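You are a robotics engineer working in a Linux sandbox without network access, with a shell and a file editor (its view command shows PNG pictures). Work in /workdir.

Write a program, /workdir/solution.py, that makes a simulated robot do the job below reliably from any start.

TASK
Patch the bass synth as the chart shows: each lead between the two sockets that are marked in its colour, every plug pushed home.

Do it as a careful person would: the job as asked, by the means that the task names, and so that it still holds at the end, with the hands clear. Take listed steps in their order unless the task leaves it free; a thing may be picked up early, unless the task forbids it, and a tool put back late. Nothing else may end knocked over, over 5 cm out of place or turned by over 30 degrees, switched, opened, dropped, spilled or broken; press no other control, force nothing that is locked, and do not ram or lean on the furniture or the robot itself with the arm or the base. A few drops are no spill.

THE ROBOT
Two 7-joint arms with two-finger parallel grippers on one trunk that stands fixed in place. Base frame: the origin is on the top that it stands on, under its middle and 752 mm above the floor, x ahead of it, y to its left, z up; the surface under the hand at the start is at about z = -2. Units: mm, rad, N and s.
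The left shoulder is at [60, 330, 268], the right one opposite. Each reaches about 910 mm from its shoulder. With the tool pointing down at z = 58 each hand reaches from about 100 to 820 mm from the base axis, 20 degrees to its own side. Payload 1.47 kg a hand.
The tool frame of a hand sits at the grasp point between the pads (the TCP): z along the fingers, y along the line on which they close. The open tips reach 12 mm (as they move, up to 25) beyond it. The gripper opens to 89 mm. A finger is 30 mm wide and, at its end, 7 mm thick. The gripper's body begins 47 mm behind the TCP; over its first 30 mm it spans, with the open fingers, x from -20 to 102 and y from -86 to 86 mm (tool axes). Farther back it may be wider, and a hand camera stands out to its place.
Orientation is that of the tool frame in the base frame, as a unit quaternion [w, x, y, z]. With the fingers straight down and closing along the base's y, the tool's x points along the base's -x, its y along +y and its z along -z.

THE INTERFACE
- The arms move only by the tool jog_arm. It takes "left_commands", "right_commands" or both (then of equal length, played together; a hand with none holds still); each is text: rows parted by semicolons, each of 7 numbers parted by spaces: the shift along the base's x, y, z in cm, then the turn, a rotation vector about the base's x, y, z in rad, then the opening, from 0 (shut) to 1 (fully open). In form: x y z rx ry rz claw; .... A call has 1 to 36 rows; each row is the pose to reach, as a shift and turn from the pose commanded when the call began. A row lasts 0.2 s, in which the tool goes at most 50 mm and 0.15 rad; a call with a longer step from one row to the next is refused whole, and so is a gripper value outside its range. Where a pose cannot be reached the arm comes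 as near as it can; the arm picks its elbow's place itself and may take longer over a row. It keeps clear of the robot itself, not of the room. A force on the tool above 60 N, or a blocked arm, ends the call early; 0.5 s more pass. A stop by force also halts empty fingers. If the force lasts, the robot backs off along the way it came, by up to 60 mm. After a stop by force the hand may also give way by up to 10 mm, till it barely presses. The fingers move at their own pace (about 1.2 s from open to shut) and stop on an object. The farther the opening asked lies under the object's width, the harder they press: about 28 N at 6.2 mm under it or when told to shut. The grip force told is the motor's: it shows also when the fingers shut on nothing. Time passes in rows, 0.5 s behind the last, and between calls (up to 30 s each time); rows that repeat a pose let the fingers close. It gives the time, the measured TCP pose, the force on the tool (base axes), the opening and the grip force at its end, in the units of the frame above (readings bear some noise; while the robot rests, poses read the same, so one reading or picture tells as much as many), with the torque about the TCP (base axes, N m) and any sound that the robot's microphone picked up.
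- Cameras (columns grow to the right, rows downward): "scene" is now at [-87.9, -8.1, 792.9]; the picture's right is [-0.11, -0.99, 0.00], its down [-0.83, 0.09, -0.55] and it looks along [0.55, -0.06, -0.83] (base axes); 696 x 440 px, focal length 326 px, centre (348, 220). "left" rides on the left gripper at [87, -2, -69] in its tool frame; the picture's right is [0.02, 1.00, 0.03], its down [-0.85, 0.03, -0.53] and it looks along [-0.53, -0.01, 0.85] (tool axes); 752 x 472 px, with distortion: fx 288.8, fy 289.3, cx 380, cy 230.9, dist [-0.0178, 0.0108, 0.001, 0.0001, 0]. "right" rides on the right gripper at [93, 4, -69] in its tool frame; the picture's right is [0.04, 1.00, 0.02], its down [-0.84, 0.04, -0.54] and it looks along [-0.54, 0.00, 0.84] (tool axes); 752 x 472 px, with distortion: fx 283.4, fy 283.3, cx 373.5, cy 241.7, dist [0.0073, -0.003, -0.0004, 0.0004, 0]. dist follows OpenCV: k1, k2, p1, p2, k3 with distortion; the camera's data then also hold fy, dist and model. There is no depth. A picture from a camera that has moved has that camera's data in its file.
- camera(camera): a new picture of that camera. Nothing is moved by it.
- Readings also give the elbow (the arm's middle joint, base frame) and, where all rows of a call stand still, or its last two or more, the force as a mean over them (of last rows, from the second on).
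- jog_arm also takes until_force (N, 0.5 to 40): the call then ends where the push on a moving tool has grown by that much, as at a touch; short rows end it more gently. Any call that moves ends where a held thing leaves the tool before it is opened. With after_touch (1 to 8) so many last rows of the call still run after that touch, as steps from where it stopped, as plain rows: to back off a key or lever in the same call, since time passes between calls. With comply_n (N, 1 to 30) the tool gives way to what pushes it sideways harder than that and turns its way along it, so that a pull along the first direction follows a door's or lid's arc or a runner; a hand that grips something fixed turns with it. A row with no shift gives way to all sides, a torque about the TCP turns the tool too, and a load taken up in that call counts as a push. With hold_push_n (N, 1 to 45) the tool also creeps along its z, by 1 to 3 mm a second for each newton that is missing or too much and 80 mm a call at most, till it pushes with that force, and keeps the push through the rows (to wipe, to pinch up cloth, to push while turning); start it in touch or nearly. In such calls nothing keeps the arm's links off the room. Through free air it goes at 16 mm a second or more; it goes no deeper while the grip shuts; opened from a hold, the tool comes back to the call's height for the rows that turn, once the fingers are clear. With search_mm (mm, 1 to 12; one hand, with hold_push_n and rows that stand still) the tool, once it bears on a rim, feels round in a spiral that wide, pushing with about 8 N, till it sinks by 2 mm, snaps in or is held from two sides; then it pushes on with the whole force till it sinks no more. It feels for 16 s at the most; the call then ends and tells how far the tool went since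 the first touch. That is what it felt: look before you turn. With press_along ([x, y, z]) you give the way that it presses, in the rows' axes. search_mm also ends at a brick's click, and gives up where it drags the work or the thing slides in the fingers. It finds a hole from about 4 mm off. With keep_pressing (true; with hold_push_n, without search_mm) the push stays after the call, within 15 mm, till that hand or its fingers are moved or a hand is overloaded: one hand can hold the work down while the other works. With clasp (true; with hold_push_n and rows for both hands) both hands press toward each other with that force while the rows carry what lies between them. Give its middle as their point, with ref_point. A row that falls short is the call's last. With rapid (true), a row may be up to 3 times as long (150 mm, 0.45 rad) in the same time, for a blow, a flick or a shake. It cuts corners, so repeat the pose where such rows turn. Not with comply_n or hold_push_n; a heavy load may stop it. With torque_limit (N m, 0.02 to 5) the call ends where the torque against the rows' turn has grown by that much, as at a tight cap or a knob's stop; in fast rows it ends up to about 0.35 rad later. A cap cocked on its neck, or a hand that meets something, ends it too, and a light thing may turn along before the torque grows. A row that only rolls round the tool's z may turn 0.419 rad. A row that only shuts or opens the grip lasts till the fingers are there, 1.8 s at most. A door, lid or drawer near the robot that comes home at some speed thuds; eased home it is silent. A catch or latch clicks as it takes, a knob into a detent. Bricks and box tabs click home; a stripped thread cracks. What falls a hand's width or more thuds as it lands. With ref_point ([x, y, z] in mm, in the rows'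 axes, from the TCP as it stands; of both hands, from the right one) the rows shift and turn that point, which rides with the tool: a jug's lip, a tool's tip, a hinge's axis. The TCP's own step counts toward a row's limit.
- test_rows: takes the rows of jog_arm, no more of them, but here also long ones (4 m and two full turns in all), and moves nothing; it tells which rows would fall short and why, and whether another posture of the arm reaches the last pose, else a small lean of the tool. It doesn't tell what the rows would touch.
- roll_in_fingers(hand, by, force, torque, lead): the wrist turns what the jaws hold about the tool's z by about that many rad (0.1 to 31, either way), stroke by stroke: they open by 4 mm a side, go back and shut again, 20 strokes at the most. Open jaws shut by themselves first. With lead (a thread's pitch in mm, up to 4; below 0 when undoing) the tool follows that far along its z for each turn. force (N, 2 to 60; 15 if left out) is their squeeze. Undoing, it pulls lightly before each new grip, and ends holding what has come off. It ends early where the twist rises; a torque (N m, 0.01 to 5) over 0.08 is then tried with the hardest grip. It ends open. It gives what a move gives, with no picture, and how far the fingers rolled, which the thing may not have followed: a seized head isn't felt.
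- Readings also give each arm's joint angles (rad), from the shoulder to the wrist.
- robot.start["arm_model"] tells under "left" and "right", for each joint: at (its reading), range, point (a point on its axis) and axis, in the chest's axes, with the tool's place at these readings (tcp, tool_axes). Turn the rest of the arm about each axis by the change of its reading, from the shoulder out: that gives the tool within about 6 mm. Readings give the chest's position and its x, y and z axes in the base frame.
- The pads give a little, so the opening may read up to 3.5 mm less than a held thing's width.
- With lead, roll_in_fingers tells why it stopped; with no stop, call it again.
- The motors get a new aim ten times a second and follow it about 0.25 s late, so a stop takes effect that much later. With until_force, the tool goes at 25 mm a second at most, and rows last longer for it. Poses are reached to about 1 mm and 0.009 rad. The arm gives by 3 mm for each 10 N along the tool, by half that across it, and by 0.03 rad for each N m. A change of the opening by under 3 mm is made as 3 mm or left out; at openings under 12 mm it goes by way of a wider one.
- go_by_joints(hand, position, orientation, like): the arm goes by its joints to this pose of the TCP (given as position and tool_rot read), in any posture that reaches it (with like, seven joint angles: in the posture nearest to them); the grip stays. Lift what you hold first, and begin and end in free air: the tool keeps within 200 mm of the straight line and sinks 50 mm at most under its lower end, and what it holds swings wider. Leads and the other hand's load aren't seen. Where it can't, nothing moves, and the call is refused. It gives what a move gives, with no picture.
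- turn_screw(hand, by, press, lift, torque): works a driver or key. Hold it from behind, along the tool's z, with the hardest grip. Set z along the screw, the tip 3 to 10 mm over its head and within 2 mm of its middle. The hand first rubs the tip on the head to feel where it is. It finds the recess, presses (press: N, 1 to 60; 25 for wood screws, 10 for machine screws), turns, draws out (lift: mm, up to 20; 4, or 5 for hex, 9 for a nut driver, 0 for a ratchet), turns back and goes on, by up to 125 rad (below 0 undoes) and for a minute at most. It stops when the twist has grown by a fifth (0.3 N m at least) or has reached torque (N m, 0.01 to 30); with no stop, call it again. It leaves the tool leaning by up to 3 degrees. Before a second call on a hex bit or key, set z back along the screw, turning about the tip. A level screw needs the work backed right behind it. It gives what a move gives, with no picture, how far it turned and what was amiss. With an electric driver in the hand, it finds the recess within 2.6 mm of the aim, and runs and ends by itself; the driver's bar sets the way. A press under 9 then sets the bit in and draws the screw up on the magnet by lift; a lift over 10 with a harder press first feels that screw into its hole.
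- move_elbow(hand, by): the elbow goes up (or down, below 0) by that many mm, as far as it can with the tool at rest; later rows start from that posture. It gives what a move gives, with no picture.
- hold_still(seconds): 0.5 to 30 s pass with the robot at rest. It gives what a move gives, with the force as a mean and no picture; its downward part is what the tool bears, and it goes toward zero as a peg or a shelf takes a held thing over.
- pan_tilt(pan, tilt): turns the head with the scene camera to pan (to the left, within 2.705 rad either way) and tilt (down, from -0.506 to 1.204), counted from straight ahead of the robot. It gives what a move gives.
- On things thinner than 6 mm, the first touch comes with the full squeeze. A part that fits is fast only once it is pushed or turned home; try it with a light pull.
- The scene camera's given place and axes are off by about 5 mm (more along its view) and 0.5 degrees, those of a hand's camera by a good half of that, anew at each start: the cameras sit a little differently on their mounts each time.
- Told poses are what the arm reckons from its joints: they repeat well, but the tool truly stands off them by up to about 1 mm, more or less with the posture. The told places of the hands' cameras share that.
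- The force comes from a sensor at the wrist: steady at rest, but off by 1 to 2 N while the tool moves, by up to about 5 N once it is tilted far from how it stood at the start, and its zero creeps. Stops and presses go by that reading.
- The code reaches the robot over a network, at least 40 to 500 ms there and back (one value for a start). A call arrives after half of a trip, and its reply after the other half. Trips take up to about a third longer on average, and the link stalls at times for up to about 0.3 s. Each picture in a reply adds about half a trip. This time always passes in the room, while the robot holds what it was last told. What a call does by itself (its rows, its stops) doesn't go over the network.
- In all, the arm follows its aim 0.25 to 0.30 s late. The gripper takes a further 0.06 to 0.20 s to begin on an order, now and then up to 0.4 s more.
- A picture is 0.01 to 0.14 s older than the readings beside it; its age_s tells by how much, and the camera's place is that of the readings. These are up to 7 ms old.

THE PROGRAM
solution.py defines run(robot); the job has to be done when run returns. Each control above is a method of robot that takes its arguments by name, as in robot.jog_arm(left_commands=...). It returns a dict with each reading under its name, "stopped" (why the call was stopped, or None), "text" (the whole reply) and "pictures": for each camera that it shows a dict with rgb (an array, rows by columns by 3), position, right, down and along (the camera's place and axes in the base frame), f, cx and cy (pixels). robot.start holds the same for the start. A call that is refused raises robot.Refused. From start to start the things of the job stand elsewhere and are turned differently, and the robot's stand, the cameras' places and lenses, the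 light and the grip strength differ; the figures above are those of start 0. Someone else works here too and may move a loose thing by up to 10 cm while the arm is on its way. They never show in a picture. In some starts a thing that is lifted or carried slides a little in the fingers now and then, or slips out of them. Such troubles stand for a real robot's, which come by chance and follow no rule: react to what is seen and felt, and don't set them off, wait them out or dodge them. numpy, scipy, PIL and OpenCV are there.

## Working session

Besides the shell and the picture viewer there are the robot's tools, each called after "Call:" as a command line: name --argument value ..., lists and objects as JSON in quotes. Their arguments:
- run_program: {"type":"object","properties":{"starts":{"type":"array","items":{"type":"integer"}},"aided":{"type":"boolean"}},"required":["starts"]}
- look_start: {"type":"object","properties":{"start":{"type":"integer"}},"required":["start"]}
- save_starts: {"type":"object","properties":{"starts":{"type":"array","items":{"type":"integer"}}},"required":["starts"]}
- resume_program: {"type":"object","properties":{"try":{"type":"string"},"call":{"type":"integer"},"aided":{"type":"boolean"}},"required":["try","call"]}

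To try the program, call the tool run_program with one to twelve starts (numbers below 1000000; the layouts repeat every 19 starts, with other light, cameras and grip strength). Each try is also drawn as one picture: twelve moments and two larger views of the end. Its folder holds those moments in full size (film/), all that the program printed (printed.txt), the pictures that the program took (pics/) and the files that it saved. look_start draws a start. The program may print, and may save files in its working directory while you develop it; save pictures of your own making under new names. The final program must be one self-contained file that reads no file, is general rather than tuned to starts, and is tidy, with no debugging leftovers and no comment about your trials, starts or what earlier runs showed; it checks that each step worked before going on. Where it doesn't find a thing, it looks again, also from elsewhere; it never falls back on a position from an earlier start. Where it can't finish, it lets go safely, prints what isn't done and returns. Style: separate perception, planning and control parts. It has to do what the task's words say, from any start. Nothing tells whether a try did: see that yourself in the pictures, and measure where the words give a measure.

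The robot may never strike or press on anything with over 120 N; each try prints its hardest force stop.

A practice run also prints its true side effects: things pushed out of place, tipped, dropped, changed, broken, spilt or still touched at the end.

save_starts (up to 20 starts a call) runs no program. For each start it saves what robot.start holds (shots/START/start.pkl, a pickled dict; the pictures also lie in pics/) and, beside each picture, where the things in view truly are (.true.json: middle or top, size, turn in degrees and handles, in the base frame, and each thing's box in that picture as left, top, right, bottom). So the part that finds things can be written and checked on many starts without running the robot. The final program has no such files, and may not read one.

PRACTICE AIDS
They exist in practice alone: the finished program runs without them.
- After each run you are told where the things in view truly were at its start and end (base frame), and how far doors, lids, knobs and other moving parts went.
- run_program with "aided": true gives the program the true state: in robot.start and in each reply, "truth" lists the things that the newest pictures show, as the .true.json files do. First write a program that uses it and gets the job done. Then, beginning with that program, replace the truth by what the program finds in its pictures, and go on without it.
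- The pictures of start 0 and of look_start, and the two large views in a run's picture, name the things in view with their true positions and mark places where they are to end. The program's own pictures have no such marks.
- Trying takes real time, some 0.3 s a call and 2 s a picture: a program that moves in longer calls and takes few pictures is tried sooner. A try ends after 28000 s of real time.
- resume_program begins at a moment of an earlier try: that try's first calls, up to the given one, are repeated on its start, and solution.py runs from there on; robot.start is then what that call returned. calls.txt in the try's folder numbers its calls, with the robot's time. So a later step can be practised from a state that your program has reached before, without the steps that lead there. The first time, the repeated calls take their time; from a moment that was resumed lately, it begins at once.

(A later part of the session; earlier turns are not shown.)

View /workdir/v/t.jpg

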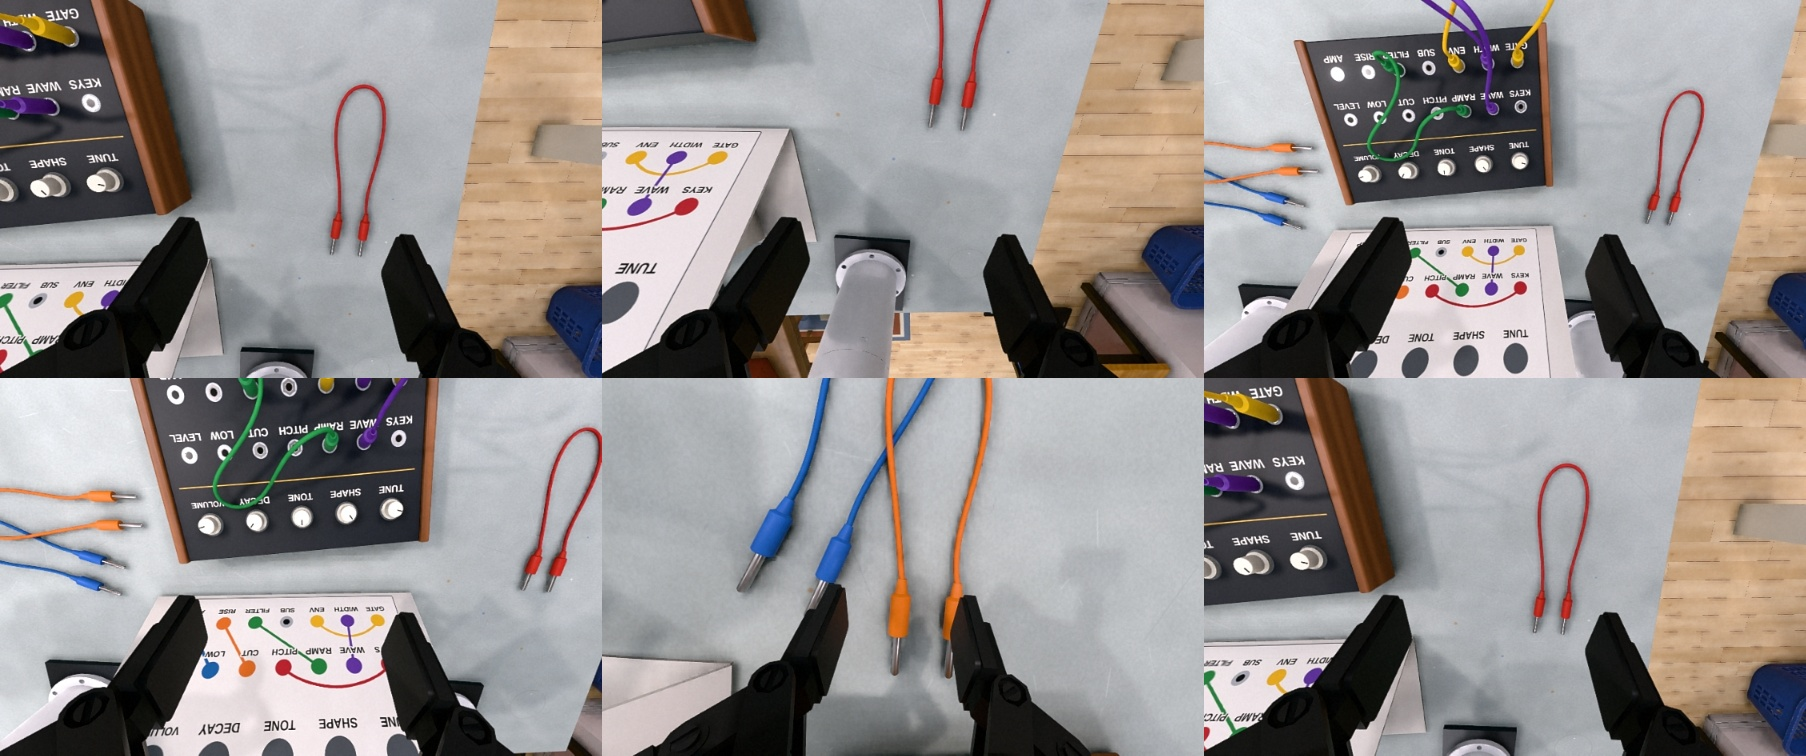

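```bash
cd /workdir && ls && wc -l src/* && md5sum solution.py lib.py && cat src/60_job.py
```

```text
__pycache__
build.sh
chk.py
dg.py
dg2.py
dg3.py
dg4.py
dg5.py
dg6.py
e.py
ed.py
exp
lg.py
lib.py
lib_023.py
lib_027.py
log.txt
mk.sh
mkworlds.py
mont.py
off.py
pics
runs
seg.sh
shots
sim.py
sim2.py
sim3.py
simall.sh
solution.py
src
src_old1
src_old2
src_old3
src_old4
src_old5
src_old6
src_old7
st.py
start0
t1.py
t10.py
t11.py
t12.py
t13.py
t14.py
t15.py
t16.py
t17.py
t18.py
t19.py
t2.py
t20.py
t21.py
t22.py
t23.py
t24.py
t25.py
t26.py
t27.py
t28.py
t29.py
t3.py
t30.py
t31.py
t32.py
t33.py
t34.py
t35.py
t36.py
t37.py
t38.py
t39.py
t4.py
t40.py
t41.py
t42.py
t43.py
t5.py
t6.py
t7.py
t8.py
t9.py
tl.py
tq.py
tz.py
v
   191 src/00_head.py
   135 src/10_view.py
   196 src/11_panel.py
   101 src/12_chart.py
   171 src/13_plugs.py
   281 src/20_kin.py
   240 src/21_plan.py
   184 src/30_arm.py
    88 src/40_survey.py
   329 src/50_hand.py
   176 src/60_job.py
  2092 total
8fbf3e620c03e9882254cf8927fc3264  solution.py
8fbf3e620c03e9882254cf8927fc3264  lib.py


class Lead:
    """Gets one lead into its sockets, choosing each step by where its two plugs are."""

    SETBACKS = 12
    # Where a lead is looked for, in panel coordinates.
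    PLACES = [(v, side * u) for v, u in ((-70, 290), (-170, 420), (-50, 60), (20, 400), (-260, 280))
              for side in (1, -1)]

    def __init__(self, arms, world, panel, colour):
        self.arms, self.world, self.colour = arms, world, colour
        self.sockets, self.last_seen = world.chart.patch[colour], world.synth.origin
        self.steps = Handling(world, panel, colour)

    @property
    def done(self):
        return self.world.home.issuperset(self.sockets)

    def patch(self):
        setbacks = 0
        for _ in range(5 * self.SETBACKS):
            if self.done or setbacks == self.SETBACKS:
                break
            try:
                self.next_step()
            except Setback as setback:
                print(f"{self.colour} lead: {setback}")
                setbacks += 1
                self.withdraw()
        self.empty_hands()

    def holders(self):
        """The arms that hold a plug, the lower one first."""
        return sorted((arm for arm in self.arms if arm.held), key=lambda arm: arm.pose.p[2])

    def empty_sockets(self):
        return [socket for socket in self.sockets if socket not in self.world.filled]

    def next_step(self):
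        world, steps, holders, empty = self.world, self.steps, self.holders(), self.empty_sockets()
        filled = sorted(world.filled.intersection(self.sockets), key=lambda socket: socket in world.home)
        tries = 3 if len(holders) == 1 else 2
        if not empty and steps.misses[filled[0]] < 2:
            arm = self.arm_for(filled[0])
            arm.other.park()
            steps.push_home(arm, filled[0], steps.reach_round(arm, filled[0]))
            steps.back_out(arm)
        elif holders and (steps.misses[holders[0]] >= tries or not all(can_insert(arm.held) for arm in holders)):
            self.free_hand(holders[0])
        elif holders and len(holders) == len(empty):
            socket = self.first_of(empty, holders[0])
            steps.push_home(holders[0], socket, steps.insert(holders[0], socket))
            steps.back_out(holders[0])
        elif holders:
            steps.hand_over(holders[0], self.first_of(empty, holders[0].other))
        elif filled:
            steps.pull_out(self.arm_for(filled[0]), filled[0])
        else:
            steps.pick_up(*self.find_loose_plug())

    @staticmethod
    def first_of(sockets, catcher):
        """The socket for the caught plug: the cord is twisted least if that is to the front and to the far side."""
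        return max(sockets, key=lambda socket: socket[0] - 1.2 * catcher.sign * socket[1])

    def arm_for(self, socket):
        """The arm on whose side of the panel the socket is."""
        return max(self.arms, key=lambda arm: arm.sign * (socket[1] - 3 + self.world.synth.origin[1] / 1000))

    def free_hand(self, arm):
        """Give up the hold on a plug without dropping the lead."""
        if arm.other.held:
            self.steps.hand_back(arm)
        elif len(self.empty_sockets()) == 1:
            self.steps.abandon(arm, *self.empty_sockets())
        else:
            self.steps.set_down(arm)

    def empty_hands(self):
        for arm in self.holders():
            with suppress(Setback):
                self.free_hand(arm)
            if arm.held:
                arm.held = None
                arm.ease(arm.pose.shifted((self.world.floor(arm.pose.p) + 30 - arm.pose.p[2]) * Z))
                self.steps.let_go(arm)

    def find_loose_plug(self):
        """Look over one place after another until a plug shows that can be taken; gives the arm and its courses."""
        if len(self.world.loose.get(self.colour, [])):
            self.last_seen = np.median(self.world.loose[self.colour], 0)
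        places = self.world.synth.point(self.PLACES, -CASE_HEIGHT)
        for place in sorted(places, key=lambda place: norm(place - self.last_seen)):
            arm = max(self.arms, key=lambda arm: arm.sign * place[1])
            arm.other.park()
            arm.rise()
            arm.grip(FULL_OPENING)
            views = []
            for shift in np.outer([1, -1], [30, 45 * arm.sign, 0]):
                with suppress(Setback):
                    facings = arm.sign * np.array([0, -25, 25, 60, -60])
                    arm.travel(arm.planner.viewpoints(place + shift, [340, 380, 440], facings, [20, 10]))
                    views.append(arm.look())
            if views:
                self.steps.follow_synth(*views)
                plugs = self.steps.finder(*views).lying()[:2]
                plugs = [plug for plug in plugs if plug.quality > max(0.6, plugs[0].quality - 0.2)]
                if courses := arm.planner.grasps(plugs, views, self.steps.tried):
                    self.last_seen = place
                    return arm, courses
        raise Setback("no plug shows that a hand can take")

    def withdraw(self):
        """After a setback, bring the hands up out of the things."""
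        for arm in sorted(self.arms, key=lambda arm: arm.pose.p[2]):
            with suppress(Setback):
                arm.rise()


def patching_order(patch):
    """The colours so that plugs stand in the way of few sockets still to be filled; front sockets come first."""
    order = []

    def rank(colour):
        waiting = {socket for other in patch if other != colour and other not in order for socket in patch[other]}
        hindered = sum((1, col) in waiting for row, col in patch[colour] if row == 0)
        return hindered, -sum(row for row, _ in patch[colour]), min(patch[colour])

    while len(order) < len(patch):
        order.append(min((colour for colour in patch if colour not in order), key=rank))
    return order


def inspect(arms, world, leads):
    """Look at the patch from several sides; a plug that is seen to have left its place no longer counts as home."""
    views = []
    for arm, facing in itertools.product(arms, (-170, 110, 60)):
        with suppress(Setback):
            arm.other.park()
            arm.rise()
            arm.grip(FULL_OPENING)
            facings = arm.sign * (facing + np.array([0, -15, 15]))
            arm.travel(arm.planner.viewpoints(world.synth.origin + 20 * Z, [300, 330, 360], facings, [-20, -10]))
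            views.append(arm.look())
    if len(views) > 2 and leads[0].steps.follow_synth(*views):
        for lead in leads:
            for socket in lead.sockets:
                bare = sum(shows_bare(view, world.synth, socket) for view in views)
                if bare and bare > sum(lead.steps.gap_under(view, socket) < 8 for view in views):
                    world.home.discard(socket)


def patch_synth(robot, arms, world):
    """Do the job; gives the colours of the leads that are not done."""
    panel = Survey(robot, arms, world).run()
    leads = [Lead(arms, world, panel, colour) for colour in patching_order(world.chart.patch)]
    for _ in range(3):
        if not all(lead.done for lead in leads):
            for lead in leads:
                lead.patch()
            inspect(arms, world, leads)
    return [lead.colour for lead in leads if not lead.done]


def run(robot):
    world = World(table=0.0)
    arms = both_arms(robot, world)
    try:
        missing = patch_synth(robot, arms, world)
        print(f"Not patched: {', '.join(missing)}." if missing else "All leads are patched.")
    except Setback as setback:
        print(f"The synth is not patched: {setback}.")
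    for arm in arms:
        with suppress(Setback):
            arm.park()
```

```bash
cd /workdir && cat src/50_hand.py
```

```text
class Handling:
    """The single steps with the plugs of one lead.  Each checks its own result and raises Setback if it failed.

    `tried` are grasps that failed; `misses` counts the tries of each arm with the plug it holds, and the pushes
    at each socket; `snapped` are the sockets whose plugs were heard to snap in.
    """

    LOOSE_GRIP = 8.0
    SHOULDER = 23.0
    TAPS = 20

    def __init__(self, world, panel, colour):
        self.world, self.panel, self.colour = world, panel, colour
        self.barrel = 2 * BARREL_RADIUS * world.scale
        self.tried, self.misses, self.snapped = [], Counter(), set()

    def finder(self, *views, gripped=False):
        return PlugFinder(views, self.colour, self.world, gripped)

    def follow_synth(self, *views):
        """Find the synth anew in the pictures; true if it shows."""
        synth, match = self.panel.locate(views, self.world.synth)
        if match > 0.6:
            self.world.synth = synth
        return match > 0.6

    def check_synth(self, arm, view):
        """Make sure that the synth still stands where the hand is heading; if it doesn't show, step back and look."""
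        before = self.world.synth.point(SOCKET_VU)
        if self.follow_synth(view):
            if norm(self.world.synth.point(SOCKET_VU) - before).max() < 15:
                return
        else:
            for _ in range(2):
                pose = arm.pose
                arm.ease(Pose(pose.p + 25 * (behind(pose) + Z), turn(pose.R[:, 1], 18) @ pose.R), escorted=True)
                if self.follow_synth(arm.look()):
                    break
        raise Setback("the synth has moved")

    def close_on(self, arm, held):
        """Shut the fingers and note how the plug sits in them."""
        self.pinch(arm)
        arm.held = Plug(held.centre * [1, 0, 1], unit(held.axis * [1, 0, 1]))
        self.misses[arm] = 0

    def pinch(self, arm):
        arm.grip(0)
        if abs(arm.width - self.barrel) > 2.2:
            self.let_go(arm)
            raise Setback("the fingers did not close on the plug alone")

    def let_go(self, arm):
        arm.held = None
        arm.grip(max(arm.width, self.barrel) + self.LOOSE_GRIP)

    def check_seat(self, arm, view):
        """See whether the plug has slid along its axis in the fingers."""
        plug = arm.held.to_base(arm.pose)
        seen = self.finder(view, gripped=True).shifted(plug, [plug.axis, arm.pose.R[:, 1]], [12, 3])
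        if seen.quality > 0.7:
            arm.held = seen.to_local(arm.pose)

    def pick_up(self, arm, courses):
        arm.grip(56)
        course = arm.travel(courses)
        grasp = course.detail
        self.tried.append(grasp.pose)
        if not arm.ease(course.poses[1]):
            raise Setback("something is in the way above the plug")
        view = arm.look()
        plug = self.finder(view).again(grasp.plug)
        if plug.quality < 0.62 or norm(plug.centre - grasp.plug.centre) > 10:
            raise Setback("the plug is not where it was seen")
        grasp = replace(grasp, plug=plug)
        arm.grip(finger_room([view], plug)[0])
        if arm.move(grasp.pose.shifted(15 * grasp.away), step=8):
            if not arm.move(grasp.pose.shifted(-5 * grasp.away), step=1.2, until_force=3):
                arm.move(arm.pose.shifted(0.8 * grasp.away))
        self.close_on(arm, plug.to_local(arm.pose))
        self.tried.pop()
        arm.ease(arm.pose.shifted(15 * grasp.away), course.poses[0])

    def set_down(self, arm):
        """Lay the lead on the table so that the plug in hand can be taken up anew."""
        arm.other.park()
        above, down = arm.travel(arm.planner.set_downs(arm.held, arm.pose)).poses
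        if not arm.ease(down) and arm.pose.p[2] > down.p[2] + 40:
            arm.ease(above)
            raise Setback("the lead could not be laid down")
        self.let_go(arm)
        self.world.loose[self.colour] = down.p[None]
        arm.ease(arm.pose.shifted(60 * Z))

    def dangle(self, arm, spot):
        """Lift the lead by the plug in hand until its other plug hangs at the spot."""
        course = arm.travel(arm.planner.dangles(arm.held, arm.pose, spot, self.misses[arm] - 1))
        self.world.loose.pop(self.colour, None)
        if not arm.ease(course.poses[1]):
            raise Setback("the lead could not be carried over the synth")

    def hand_over(self, holder, socket):
        """The holder lets the lead's free plug hang, and the other hand takes it out of the air."""
        catcher = holder.other
        spot = catching_spot(self.world.synth, socket, catcher.sign, self.misses[holder])
        self.misses[holder] += 1
        catcher.park()
        self.dangle(holder, spot)
        self.world.hanging = spot
        try:
            catcher.grip(FULL_OPENING)
            poses = catcher.travel(catcher.planner.catches(spot, socket)).poses
            for held in CATCH_SEATS:
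                if self.catch(catcher, self.watch(catcher, poses[:2], spot), held, azimuth(behind(poses[2]))):
                    self.check_seat(holder, holder.look())
                    return
                catcher.move(catcher.pose.shifted(50 * behind(catcher.pose)), poses[0], opening=FULL_OPENING)
            raise Setback("the hanging plug could not be caught")
        finally:
            if not catcher.held:
                catcher.park()
            self.world.hanging = None

    def watch(self, arm, viewpoints, spot):
        """The hanging plug, once it is seen to be at rest."""
        view, last = arm.look(), Plug(spot, -Z)
        for k in range(1, 14):
            arm.move(viewpoints[k % 2])
            earlier, view = view, arm.look()
            plug = self.finder(earlier, view).hanging(spot)
            if min(plug.quality, last.quality) > 0.7 and norm(plug.centre - last.centre) < 2 + k / 4:
                return plug
            last = plug
        raise Setback("no plug hangs under the hand")

    def catch(self, arm, plug, held, facing):
        """Close the fingers on a hanging plug; true if it then sits well in them."""
        arm.move(hand_round(plug, held, facing).shifted(45 * heading(facing)), opening=50)
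        for _ in range(3):
            arm.move(hand_round(plug, held, facing), step=8, rest=3)
            plug = self.finder(arm.look()).ranged(plug)
            if plug.quality < 0.7:
                return False
            if norm(plug.to_local(arm.pose).centre - held.centre) < 5:
                break
        with suppress(Setback):
            self.close_on(arm, plug.to_local(arm.pose))
            plug = self.finder(arm.look(), gripped=True).ranged(arm.held.to_base(arm.pose))
            if plug.quality > 0.7:
                arm.held = plug.to_local(arm.pose)
            if norm(arm.held.centre - held.centre) < 9 and depth_of(arm.held) > 3:
                return True
        self.let_go(arm)
        return False

    def hand_back(self, catcher):
        """With a plug in each hand: let the lower one hang from the other hand again."""
        holder, height = catcher.other, self.world.synth.origin[2] + 270 - catcher.pose.p[2]
        catcher.ease(catcher.pose.shifted(max(height, 0) * Z), escorted=True)
        above = catcher.pose.p + 0.92 * CORD * self.world.scale * Z - 70 * behind(catcher.pose)
        holder.ease(Pose(above, holder.pose.R))
        self.let_go(catcher)
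        catcher.ease(catcher.pose.shifted(90 * behind(catcher.pose) + 40 * Z), opening=FULL_OPENING)

    def insert(self, arm, socket):
        """Feel the plug in hand into the socket, as far as it goes lightly, and let it stand there."""
        world = self.world
        self.misses[arm] += 1
        facing = self.bring_over(arm, socket)
        view = arm.look()
        self.check_seat(arm, view)
        self.check_synth(arm, view)
        standing = hand_on(world.synth.upright(socket, DETENT), arm.held, facing)
        touching = standing.shifted((PIN * world.scale - DETENT) * Z)
        if not arm.ease(way_to(standing)[1], touching.shifted(8 * Z), escorted=True):
            raise Setback("something is in the way above the socket")
        self.feel_for_hole(arm, touching)
        if not self.sink(arm, world.synth.socket(socket), standing.p[2] + 1):
            arm.press(touching.p[2] + 5, 12, 6)
            raise Setback("the plug jams")
        world.filled.add(socket)
        self.misses[arm.other] = self.misses[socket] = 0
        self.snapped.discard(socket)
        if arm.snapped:
            self.snapped.add(socket)
        arm.jog(arm.pose)
        self.let_go(arm)
        return facing

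    def bring_over(self, arm, socket):
        """Carry the plug in hand to above its socket; gives the way that the hand faces there."""
        other, tether = arm.other, self.world.tether(socket)
        if not other.held:
            other.park()
        courses = arm.planner.insertions(arm.held, socket)
        if other.held and courses:
            tether = arm.pose.p, CORD
            best = min(courses, key=lambda course: Planner.effort(course, [arm.q, course.first], tether))
            path = np.array([pose.p for pose in [arm.pose] + best.poses])
            other.travel(other.planner.escorts(other.held, other.pose, path, best.detail, self.misses[arm] - 1), tether)
        elif arm.held.to_base(arm.pose).axis[2] > -0.8:
            with suppress(Setback):
                arm.travel(arm.planner.crossings(arm.held, arm.pose, socket), tether)
        return arm.travel(courses, tether, escorted=True).detail

    def feel_for_hole(self, arm, touching):
        """Tap the pin on the panel until it sinks."""
        axes, misses, surface = np.array([behind(touching), touching.R[:, 1], -Z]), np.zeros((0, 3)), 1.0
        for _ in range(self.TAPS):
            arm.move(touching.shifted(np.r_[likely_hole(misses), surface - 4] @ axes), step=4, rest=2)
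            arm.tare()
            if arm.press(touching.p[2] - surface - 4, 3.5, 2):
                return
            misses = np.vstack([misses, axes @ (arm.pose.p - touching.p)])
            surface = min(np.median(misses[:, 2]), 1)
            arm.jog(arm.pose.shifted(max(misses[-1, 2] - surface + 3, 3) * Z), step=4)
        raise Setback("the plug did not find its hole")

    @staticmethod
    def sink(arm, mouth, height):
        """Press a pin that has found its hole down to about that height; where it jams, swing it as it is urged."""
        for _ in range(6):
            if arm.pose.p[2] <= height or arm.press(height, 15, 4) or arm.pose.p[2] < height + 3:
                break
            across, urge = arm.pose.R[:, 1], arm.moment + np.cross(arm.pose.p - mouth, arm.force) / 1000
            swing = turn(across, 2.5 * np.sign(urge @ across))
            arm.jog(Pose(arm.aim.p + (swing - np.eye(3)) @ (arm.pose.p - mouth), swing @ arm.aim.R))
        return arm.snapped or arm.pose.p[2] < height + 7

    def abandon(self, arm, socket):
        """Bring a plug that won't go in down to the panel and leave it there."""
        down = arm.travel(arm.planner.insertions(CATCH_SEAT, socket), self.world.tether(socket)).poses
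        arm.ease(down[1], down[2].shifted(25 * Z + 15 * behind(down[2])))
        self.let_go(arm)
        self.back_out(arm)

    def gap_under(self, view, socket, quality=0.55):
        """How far the plug in the socket stands above home; infinite if it doesn't show that well."""
        plug = self.finder(view).shifted(self.world.synth.upright(socket, 9), [Z, view.camera.R[:, 0]], [13, 3])
        return plug.centre[2] - self.world.synth.upright(socket, 0).centre[2] if plug.quality > quality else np.inf

    def reach_round(self, arm, socket):
        """Bring the open fingers round a standing plug from its side, under its arching cord."""
        arm.rise()
        arm.grip(FULL_OPENING)
        facing = arm.travel(arm.planner.reaches(socket)).detail
        self.check_synth(arm, arm.look())
        arm.grip(self.barrel + self.LOOSE_GRIP + 2)
        held = arm.planner.push_seat(arm.q, socket, facing)
        around = hand_on(self.world.synth.upright(socket, DETENT), held, facing)
        if not (arm.ease(around.shifted(20 * behind(around))) and arm.move(around, step=3, until_force=6)):
            raise Setback("something is in the way of the plug")
        return facing

    def take_hold(self, arm, socket, facing):
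        """With the open fingers round a standing plug: grip it squarely; gives the gap under it."""
        synth, held = self.world.synth, arm.planner.push_seat(arm.q, socket, facing)
        arm.move(hand_on(synth.upright(socket, DETENT), held, facing), step=4)
        seen = self.gap_under(arm.look(), socket)
        gap = seen if np.isfinite(seen) else DETENT * (socket not in self.snapped)
        if abs(gap - DETENT) > 2.5:
            arm.move(hand_on(synth.upright(socket, gap), held, facing), step=4)
        arm.tare()
        arm.grip(0)
        if np.isinf(seen) and arm.width < 6:
            self.world.vacate(socket)
        self.pinch(arm)
        return gap

    def push_home(self, arm, socket, facing):
        """With the open fingers round a standing plug: push it straight down until it snaps in.

        If it doesn't, the barrel may have slid in the fingers; they then push on its shoulder.
        """
        self.misses[socket] += 1
        for on_shoulder in (False, True):
            gap = self.take_hold(arm, socket, facing)
            if on_shoulder:
                self.let_go(arm)
                arm.move(arm.pose.shifted(self.SHOULDER * Z), step=5)
                arm.grip(0)
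            try:
                arm.press(arm.pose.p[2] - gap - 3 - 5 * on_shoulder, 50 if on_shoulder else 32, 3.5)
                if arm.snapped:
                    self.snapped.add(socket)
                    arm.press(arm.pose.p[2] - 3, 19, 3.5)
            finally:
                arm.jog(arm.pose, step=8, rest=1)
                self.let_go(arm)
            if socket in self.snapped or on_shoulder and self.gap_under(arm.look(), socket, 0.93) < 1.3:
                self.world.home.add(socket)
                self.misses[socket] = 0
                return
        raise Setback("the plug is not home yet")

    def pull_out(self, arm, socket):
        """Take a plug out of its socket again, while the other hand holds the synth down."""
        helper = arm.other
        helper.park()
        gap = self.take_hold(arm, socket, self.reach_round(arm, socket))
        held = self.world.synth.upright(socket, gap).to_local(arm.pose)
        try:
            helper.grip(0)
            down = helper.travel(helper.planner.hold_downs(socket)).poses[1]
            if not helper.ease(down.shifted(10 * Z)):
                raise Setback("something is in the way above the panel")
            helper.tare()
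            helper.press(down.p[2] - 20, 30, 3)
            free = arm.press(arm.pose.p[2] + DETENT + 10 - gap, 45, 3.5)
        except Setback:
            free = False
        helper.jog(helper.pose.shifted(10 * Z), step=6)
        if free:
            self.close_on(arm, held)
            self.world.vacate(socket)
        else:
            arm.jog(arm.pose, step=8)
            self.let_go(arm)
        helper.rise(-helper.pose.R[:, 2])
        helper.park()
        if not (free and arm.ease(arm.pose.shifted(160 * Z))):
            raise Setback("the plug could not be pulled out")

    def back_out(self, arm):
        """Draw the open fingers off a plug and up out of the cords."""
        arm.ease(arm.pose.shifted(20 * behind(arm.pose) + 8 * Z))
        arm.rise(-arm.pose.R[:, 2])
```

```bash
cd /workdir && cat src/21_plan.py src/40_survey.py
```

```text
def seat(lean, depth):
    """A plug in the tool's frame, its pin `lean` degrees from x toward z and its axis `depth` within the fingers."""
    cos, sin = np.cos(np.radians(lean)), np.sin(np.radians(lean))
    axis, inward = np.array([cos, 0, sin]), np.array([sin, 0, -cos]) * np.sign(cos)
    corner = np.array([-FINGER_HALF * np.sign(round(inward[0], 3)), 0, fingertip(0)])
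    return Plug(corner + depth * inward + 1.5 * axis, axis)


def hand_on(plug, held, facing, roll=0.0):
    """The tool's pose in which the plug sits as `held`, with the camera's side toward `facing`."""
    across = turn(plug.axis, roll) @ heading(facing - 90)
    across = unit(across - (across @ plug.axis) * plug.axis)
    R = np.c_[plug.axis, across, np.cross(plug.axis, across)] @ np.c_[held.axis, Y, np.cross(held.axis, Y)].T
    return Pose(plug.centre - R @ held.centre, R)


def hand_round(plug, held, facing):
    """Like hand_on, for a hanging plug; where its cord bends toward the hand's back, the hand is canted to miss it."""
    way = heading(facing)
    cant = np.copysign(14 * (plug.axis @ way > 0.025), plug.axis @ np.cross(Z, way))
    return hand_on(replace(plug, axis=turn(way, cant) @ plug.axis), held, facing)


def depth_of(held):
    """How far the fingers reach past the axis of a plug that points out of them."""
    return np.cross(held.centre - [-FINGER_HALF, 0, fingertip(0)], Y) @ held.axis


def can_insert(held):
    """Whether a plug so held can be stood upright in a socket with the hand clear of the panel."""
    return held.axis[0] > 0 and held.axis[2] > 0.79 and 0 < depth_of(held) < 22


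def behind(pose):
    """The level direction toward the camera's side of the hand."""
    return heading(azimuth(pose.R[:, 0]))


def way_to(standing, swivel=0.0):
    """The poses from which a plug is brought down to where it stands in its socket."""
    return [standing.shifted(160 * Z + 60 * behind(standing)).swivelled(swivel), standing.shifted(85 * Z)]


def catching_spot(synth, socket, sign, misses):
    """Where a plug for that socket is caught: above all cords, and after misses more to the catcher's side."""
    x, y, z = synth.socket(socket)
    return np.array([np.clip(x - 60, 480, 530), sign * np.clip(sign * y, -20 + 45 * misses, 90), z + 245])


def likely_hole(misses):
    """Where to try a pin next, toward the camera and across; each miss has these two and how deep the pin got.

    A picture tells the distance least well; a plug farther from the camera also hangs lower, and beside its hole
    the pin sinks a little into the rim.
    """
    places = level_grid(np.zeros(3), 18, 0.5)[..., :2]
    apart = norm(places[..., None, :] - misses[:, :2])
    misfit = misses[:, 2] - 1.5 * ramp(apart, 3.3, 2) + 0.23 * places[..., :1]
    shared = misfit.sum(-1) / max(len(misses), 1)
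    odds = np.prod((0.01 + ramp(apart, 0.7, 2.2)) / (1 + ((misfit - shared[..., None]) / 0.5) ** 2), -1)
    odds /= (1 + (shared / 1.2) ** 2) ** 2 * (1 + norm((places - [-2, 0]) / [4.5, 1.6]) ** 2) ** 2.5
    return places.reshape(-1, 2)[ndimage.gaussian_filter(odds, 2).argmax()]


PICK_SEAT, CATCH_SEAT, PUSH_SEAT = seat(60, 6), seat(56, 12), seat(70, 13)
# Each of these leaves more room than the one before between the hand's back and the cord of a hanging plug.
CATCH_SEATS = [CATCH_SEAT, seat(54, 10), seat(52.5, 8)]


@dataclass
class Grasp:
    """A way to take a lying plug."""
    plug: Plug
    held: Plug
    roll: float

    @property
    def pose(self):
        return hand_on(self.plug, self.held, azimuth(self.plug.axis) + 180 * (self.held.axis[0] < 0), self.roll)

    @property
    def away(self):
        """The direction in which the hand leaves the plug, square to it."""
        return self.pose.R @ np.cross(Y, self.held.axis) * np.sign(self.held.axis[0])


class PlugPlanner(Planner):
    """The courses by which an arm can do each step with a plug."""

    def grasps(self, plugs, views, tried):
        """From high above down onto one of the lying plugs; poses like those tried before are avoided."""
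        world, options = self.world, []
        for plug in plugs:
            flat = plug.axis[2] == 0
            clutter = finger_room(views, plug)[1]
            for lean, roll in itertools.product((60, 56, 30, 0, -30, 150, 180, 210),
                                                (0, 8, -8) if flat else range(-160, 181, 20)):
                grasp = Grasp(plug, seat(lean, BARREL_RADIUS * world.scale - 0.7 if flat else 7), roll)
                pose = grasp.pose
                hover = pose.shifted(45 * grasp.away)
                if pose.R[2, 2] > -0.3 or (room := min(world.room(pose.shifted(3 * Z)), world.room(hover))) < 1:
                    continue
                cost = 4 * (not can_insert(grasp.held)) + 0.3 * (lean == 56) + (14 if flat else 2) * abs(pose.R[2, 1])
                cost += 14 * clutter + 8 * max(0.85 - plug.quality, 0) + 6 * ramp(room, 4.5, 2)
                cost += sum(1 + 3 * (norm(rotvec(old.R @ pose.R.T)) < 0.3)
                            for old in tried if norm(old.p - pose.p) < 25)
                options.append(([world.clear_of_cords(hover.shifted(80 * Z)), hover, pose], cost, grasp))
        return self.courses(sorted(options, key=lambda option: option[1])[:30])

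    def dangles(self, held, pose, spot, misses):
        """Up from the pose with the plug in hand, and across until the lead's other plug hangs at the spot."""
        options, best_facing = [], (60, 110, 25)[misses % 3]
        for facing, tilt, flip in itertools.product(range(-30, 121, 30), (45, 60, 75, 90), (0, 1)):
            R = attitude(-self.sign * facing + 180 * flip, -tilt if flip else tilt)
            pin = R @ held.axis
            bend = np.arccos(np.clip(pin[2], -1, 1)) / (np.pi / 2)
            if bend > 1.2:
                continue
            hang = 75 * bend * heading(azimuth(pin)) + (CORD + BARREL + 2 * SLEEVE - 37 * bend ** 2) * Z
            end = Pose(spot + self.world.scale * hang - R @ held.centre, R)
            for share in (1, 0.75, 0.5):
                hoisted = end.shifted(share * (pose.p - end.p) * [1, 1, 0])
                options.append(([hoisted, end], 2 * (1 - share) + abs(facing - best_facing) / 45, None))
        upright = hand_on(Plug(spot, -Z), CATCH_SEAT, self.world.synth.yaw + 180 + 20 * self.sign)
        courses = self.courses(options)
        for later in sorted(self.courses([([upright], 0, None)]), key=lambda course: course.cost)[:1]:
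            for course in courses:
                course.cost += max(joint_distance(course.last, later.last) - 2, 0)
        return courses

    def _at_socket(self, held, socket, way_in, margin=2.0, asides=range(-90, 61, 6)):
        """Through the poses `way_in(pose, swivel)` to the pose in which the plug stands in the socket.

        The hand may be swivelled while it is high up, where its wrist would else be at the end of its range.
        """
        synth, options = self.world.synth, []
        for aside in asides:
            facing = synth.yaw + 180 + self.sign * aside
            pose = hand_on(synth.upright(socket, DETENT), held, facing)
            pushed = hand_on(synth.upright(socket, 0), PUSH_SEAT, facing)
            room = min(self.world.room(pose, socket), self.world.room(pushed, socket))
            for swivel in (0, 20, 40) if room > margin else ():
                cost = abs(aside) / 25 + 2 * ramp(room, 7, 2) + swivel / 30
                options.append((way_in(pose, self.sign * swivel) + [pose], cost, facing))
        return self.courses(options)

    def catches(self, spot, socket):
        """Past two viewpoints to a plug that hangs at the spot, and on with it to the socket."""
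        def way_in(pose, swivel):
            turned, catch = (hand_on(Plug(spot, -Z), CATCH_SEAT, azimuth(behind(pose)) + swivel - self.sign * aside)
                             for aside in (15, 0))
            views = [view.shifted(110 * behind(view) + 70 * Z + self.sign * aside * view.R[:, 1])
                     for view, aside in ((turned, 40), (catch, -30))]
            return views + [catch] + way_to(pose, swivel)

        return self._at_socket(CATCH_SEAT, socket, way_in, margin=3.5, asides=range(-42, 31, 6))

    def insertions(self, held, socket):
        """Down to the socket, best with the hand turned away from where the cord arches."""
        synth, partner = self.world.synth, self.world.chart.partner(socket)
        courses = self._at_socket(held, socket, way_to)
        if partner in self.world.filled:
            arch = azimuth(synth.socket(partner) - synth.socket(socket))
            for course in courses:
                course.cost += 4 * ramp(abs(wrap(course.detail - arch)), 85, 40)
        return courses

    def push_seat(self, q, socket, facing):
        """The most upright grip in which the arm, from that posture, gets the plug home without stretching."""
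        seats = [seat(lean, 13) for lean in (70, 66, 62, 59)]
        poses = [hand_on(self.world.synth.upright(socket, 0), held, facing) for held in seats]
        q, reached = self.kinematics.solve(poses, np.tile(q, (len(seats), 1)), 10, relax=False)
        room = np.array([self.world.room(pose, socket) for pose in poses])
        cost = ~reached + ramp(q[:, 3], 1, 0.6) + ramp(self.arm_clearance(q)[0], 15, -15) + ramp(room, 2, -2)
        return seats[np.argmin(cost + 0.1 * np.arange(len(seats)))]

    def crossings(self, held, pose, socket):
        """Past the front of the lead's other plug to its far side: that way round, the cord is not twisted."""
        other = self.world.synth.socket(self.world.chart.partner(socket))
        attitudes = (pose.R, attitude(-60 * self.sign, 45), attitude(-80 * self.sign, 30))
        return self.courses([([Pose(other + [ahead, -self.sign * past, 290] - R @ held.centre, R)], -past / 50, None)
                             for ahead, past, R in itertools.product((100, 140), (20, 60), attitudes)])

    def reaches(self, socket):
        """With empty fingers to the plug that stands in the socket, from its side."""
        def way_in(pose, swivel):
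            return [self.world.clear_of_cords(pose.shifted(20 * behind(pose)).swivelled(swivel), -pose.R[:, 2])]

        return self._at_socket(seat(64, 13), socket, way_in)

    def escorts(self, held, pose, twin_path, facing, misses):
        """Beside the other hand on its way, so that the cord leads away from that hand with little slack."""
        options, apart = [], (0.85 - 0.08 * misses) * CORD * self.world.scale
        for rank, (ahead, aside) in enumerate(((0.7, 0.4), (0.7, 0.8), (0.45, 0.5), (0.4, 0.9))):
            offset = turn(Z, facing + 180) @ unit([ahead, self.sign * aside, 1]) * apart
            for share in (0, 0.4, 1):
                R = pose.toward(Pose(pose.p, attitude(-40 * self.sign, 65)), share).R
                poses = [Pose(place + offset - R @ held.centre, R) for place in twin_path]
                options.append((poses, share + 0.5 * rank, None))
        return self.courses(options)

    def hold_downs(self, socket):
        """Down with shut fingers onto the panel, beside the hand that pulls a plug out of the socket."""
        world, options = self.world, []
        u = SOCKET_VU[SOCKETS.index(socket), 1]
        for apart, facing, tilt in itertools.product((105, 125, 145, 180), (30, 60, 90, 120), (-10, -20, -30)):
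            R = attitude(world.synth.yaw + self.sign * facing, tilt)
            place = world.synth.point([-66, u + self.sign * apart], 3)
            pose = Pose(place - fingertip(0) * R[:, 2], R)
            if world.synth.outside(place) < -10 and world.room(pose.shifted(5 * Z)) > 3:
                options.append(([world.clear_of_cords(pose, -R[:, 2]), pose], apart / 50 + tilt / 20, None))
        return self.courses(options)

    def resting_places(self):
        """Ways for a plug to lie on the table, clear of the other leads, from which this arm can take it up well."""
        world, options = self.world, []
        taken = cKDTree(np.vstack([world.synth.origin, *world.loose.values()]))
        for v, u, yaw in itertools.product((-190, -130, -70), (240, 300, 360, 420), range(0, 360, 45)):
            centre = world.synth.point([v, self.sign * u], BARREL_RADIUS - CASE_HEIGHT)
            poses = [Grasp(Plug(centre, heading(yaw + off)), PICK_SEAT, 0).pose for off in (-20, 20, 0)]
            if min(world.distance(pose.to_base(HAND_OUTLINE)).min() for pose in poses) > 25:
                free = taken.query(centre + np.outer([-30, 0, 35], heading(yaw)))[0].min()
                options.append((poses, 4 * ramp(free, 40, 5), Plug(centre, heading(yaw))))
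        return self.courses(options)

    def set_downs(self, held, pose):
        """Down with the plug in hand to a resting place, pin first, so that the cord trails behind it."""
        now, options = held.to_base(pose), []
        for place in self.resting_places():
            plug = place.detail
            cost = place.cost + norm((plug.centre - now.centre)[:2]) / 250 + 0.5 * norm(plug.axis - now.axis)
            way = np.clip(now.centre[2] - plug.centre[2], 110, 300) * (Z - 0.5 * plug.axis)
            for rise in (3, 20, 45):
                end = Grasp(plug, held, 0).pose.shifted(rise * Z)
                if self.world.room(end) > 6:
                    options.append(([self.world.clear_of_cords(end.shifted(way)), end], cost + rise / 15, None))
                    break
        return self.courses(sorted(options, key=lambda option: option[1])[:40])


class Survey:
    """Finds the synth, reads the chart and calibrates the hand cameras."""

    # Distance, facing (for the left hand; mirrored for the right) and tilt of the views of the panel.
    PANEL_VIEWS = [(200, -130, 35), (190, 165, -10), (310, 95, -12), (210, 80, 30), (310, 20, 30)]

    def __init__(self, robot, arms, world):
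        self.robot, self.arms, self.world = robot, arms, world

    def run(self):
        """Fill in what is known of the world; gives the look of the panel."""
        self.world.synth = self.spot_synth()
        for _ in range(2):
            with suppress(Setback):
                return self.measure()
        return self.measure()

    def measure(self):
        world = self.world
        near, far = sorted(self.arms, key=lambda arm: -arm.sign * world.synth.origin[1])
        if far.pose.p[1] * far.sign < 300:
            far.park()
        chart_views = self.view_chart(near)
        far.parked = False
        far.park()
        panel_views = self.view_panel(near)
        near.park()
        panel_views += self.view_panel(far)
        sightings = (find_synth(view, world.synth.origin[2]) for view in panel_views)
        world.synth = next(filter(None, sightings), world.synth)
        world.synth, calibrations = fit_survey(panel_views, world.synth)
        world.table = world.synth.origin[2] - CASE_HEIGHT * world.scale
        for arm in self.arms:
            arm.calibration = calibrations[arm.side]
        for view in chart_views:
            view.calibrate(near.calibration)
        world.chart = read_chart(chart_views) or world.chart
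        for colour in world.chart.patch:
            world.loose[colour] = np.concatenate([lead_points(view, colour, world.synth) for view in panel_views])
        return PanelPrint(panel_views, world.synth)

    def spot_synth(self):
        z = self.world.table + CASE_HEIGHT
        pictures = self.robot.start["pictures"]
        views = [View(pictures[arm.side], arm.side, arm.pose) for arm in self.arms] + [View(pictures["scene"])]
        for view in views:
            if synth := find_synth(view, z):
                return synth
        for pan in (0.0, 0.35, -0.35):
            self.robot.pan_tilt(pan=pan, tilt=0.9)
            for arm in self.arms:
                arm.move(arm.pose.shifted([0, 60 * arm.sign, 25]))
            scene = View(self.robot.camera(camera="scene")["pictures"]["scene"])
            for view in [scene] + [arm.look() for arm in self.arms]:
                if synth := find_synth(view, z):
                    return synth
        raise Setback("the synth was not found")

    def view_chart(self, arm):
        """Look behind the synth until two pictures agree on the chart."""
        behind = self.world.synth.point([-270, 0], 25)
        views = []
        for sideways, facing, distance in ((0, 175, 300), (0, 155, 320), (-1, 170, 360), (1, 170, 360), (-1, 150, 400)):
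            target = behind * [1, 0.5, 1] + 90 * sideways * arm.sign * Y
            facings = -arm.sign * (facing - np.array([0, 8, 16]))
            try:
                arm.travel(arm.planner.viewpoints(target, [distance], facings, [58, 50]))
            except Setback:
                continue
            views.append(arm.look())
            self.world.chart = read_chart(views)
            if self.world.chart:
                return views
        raise Setback("the chart could not be read")

    def view_panel(self, arm):
        views = []
        for distance, facing, tilt in self.PANEL_VIEWS:
            facings = arm.sign * (facing + np.array([0, -15, 15, -30, 30]))
            try:
                arm.travel(arm.planner.viewpoints(self.world.synth.origin, [distance, distance + 30], facings,
                                                  [tilt, tilt + 12, tilt - 12]))
            except Setback:
                continue
            views.append(arm.look())
        return views
```

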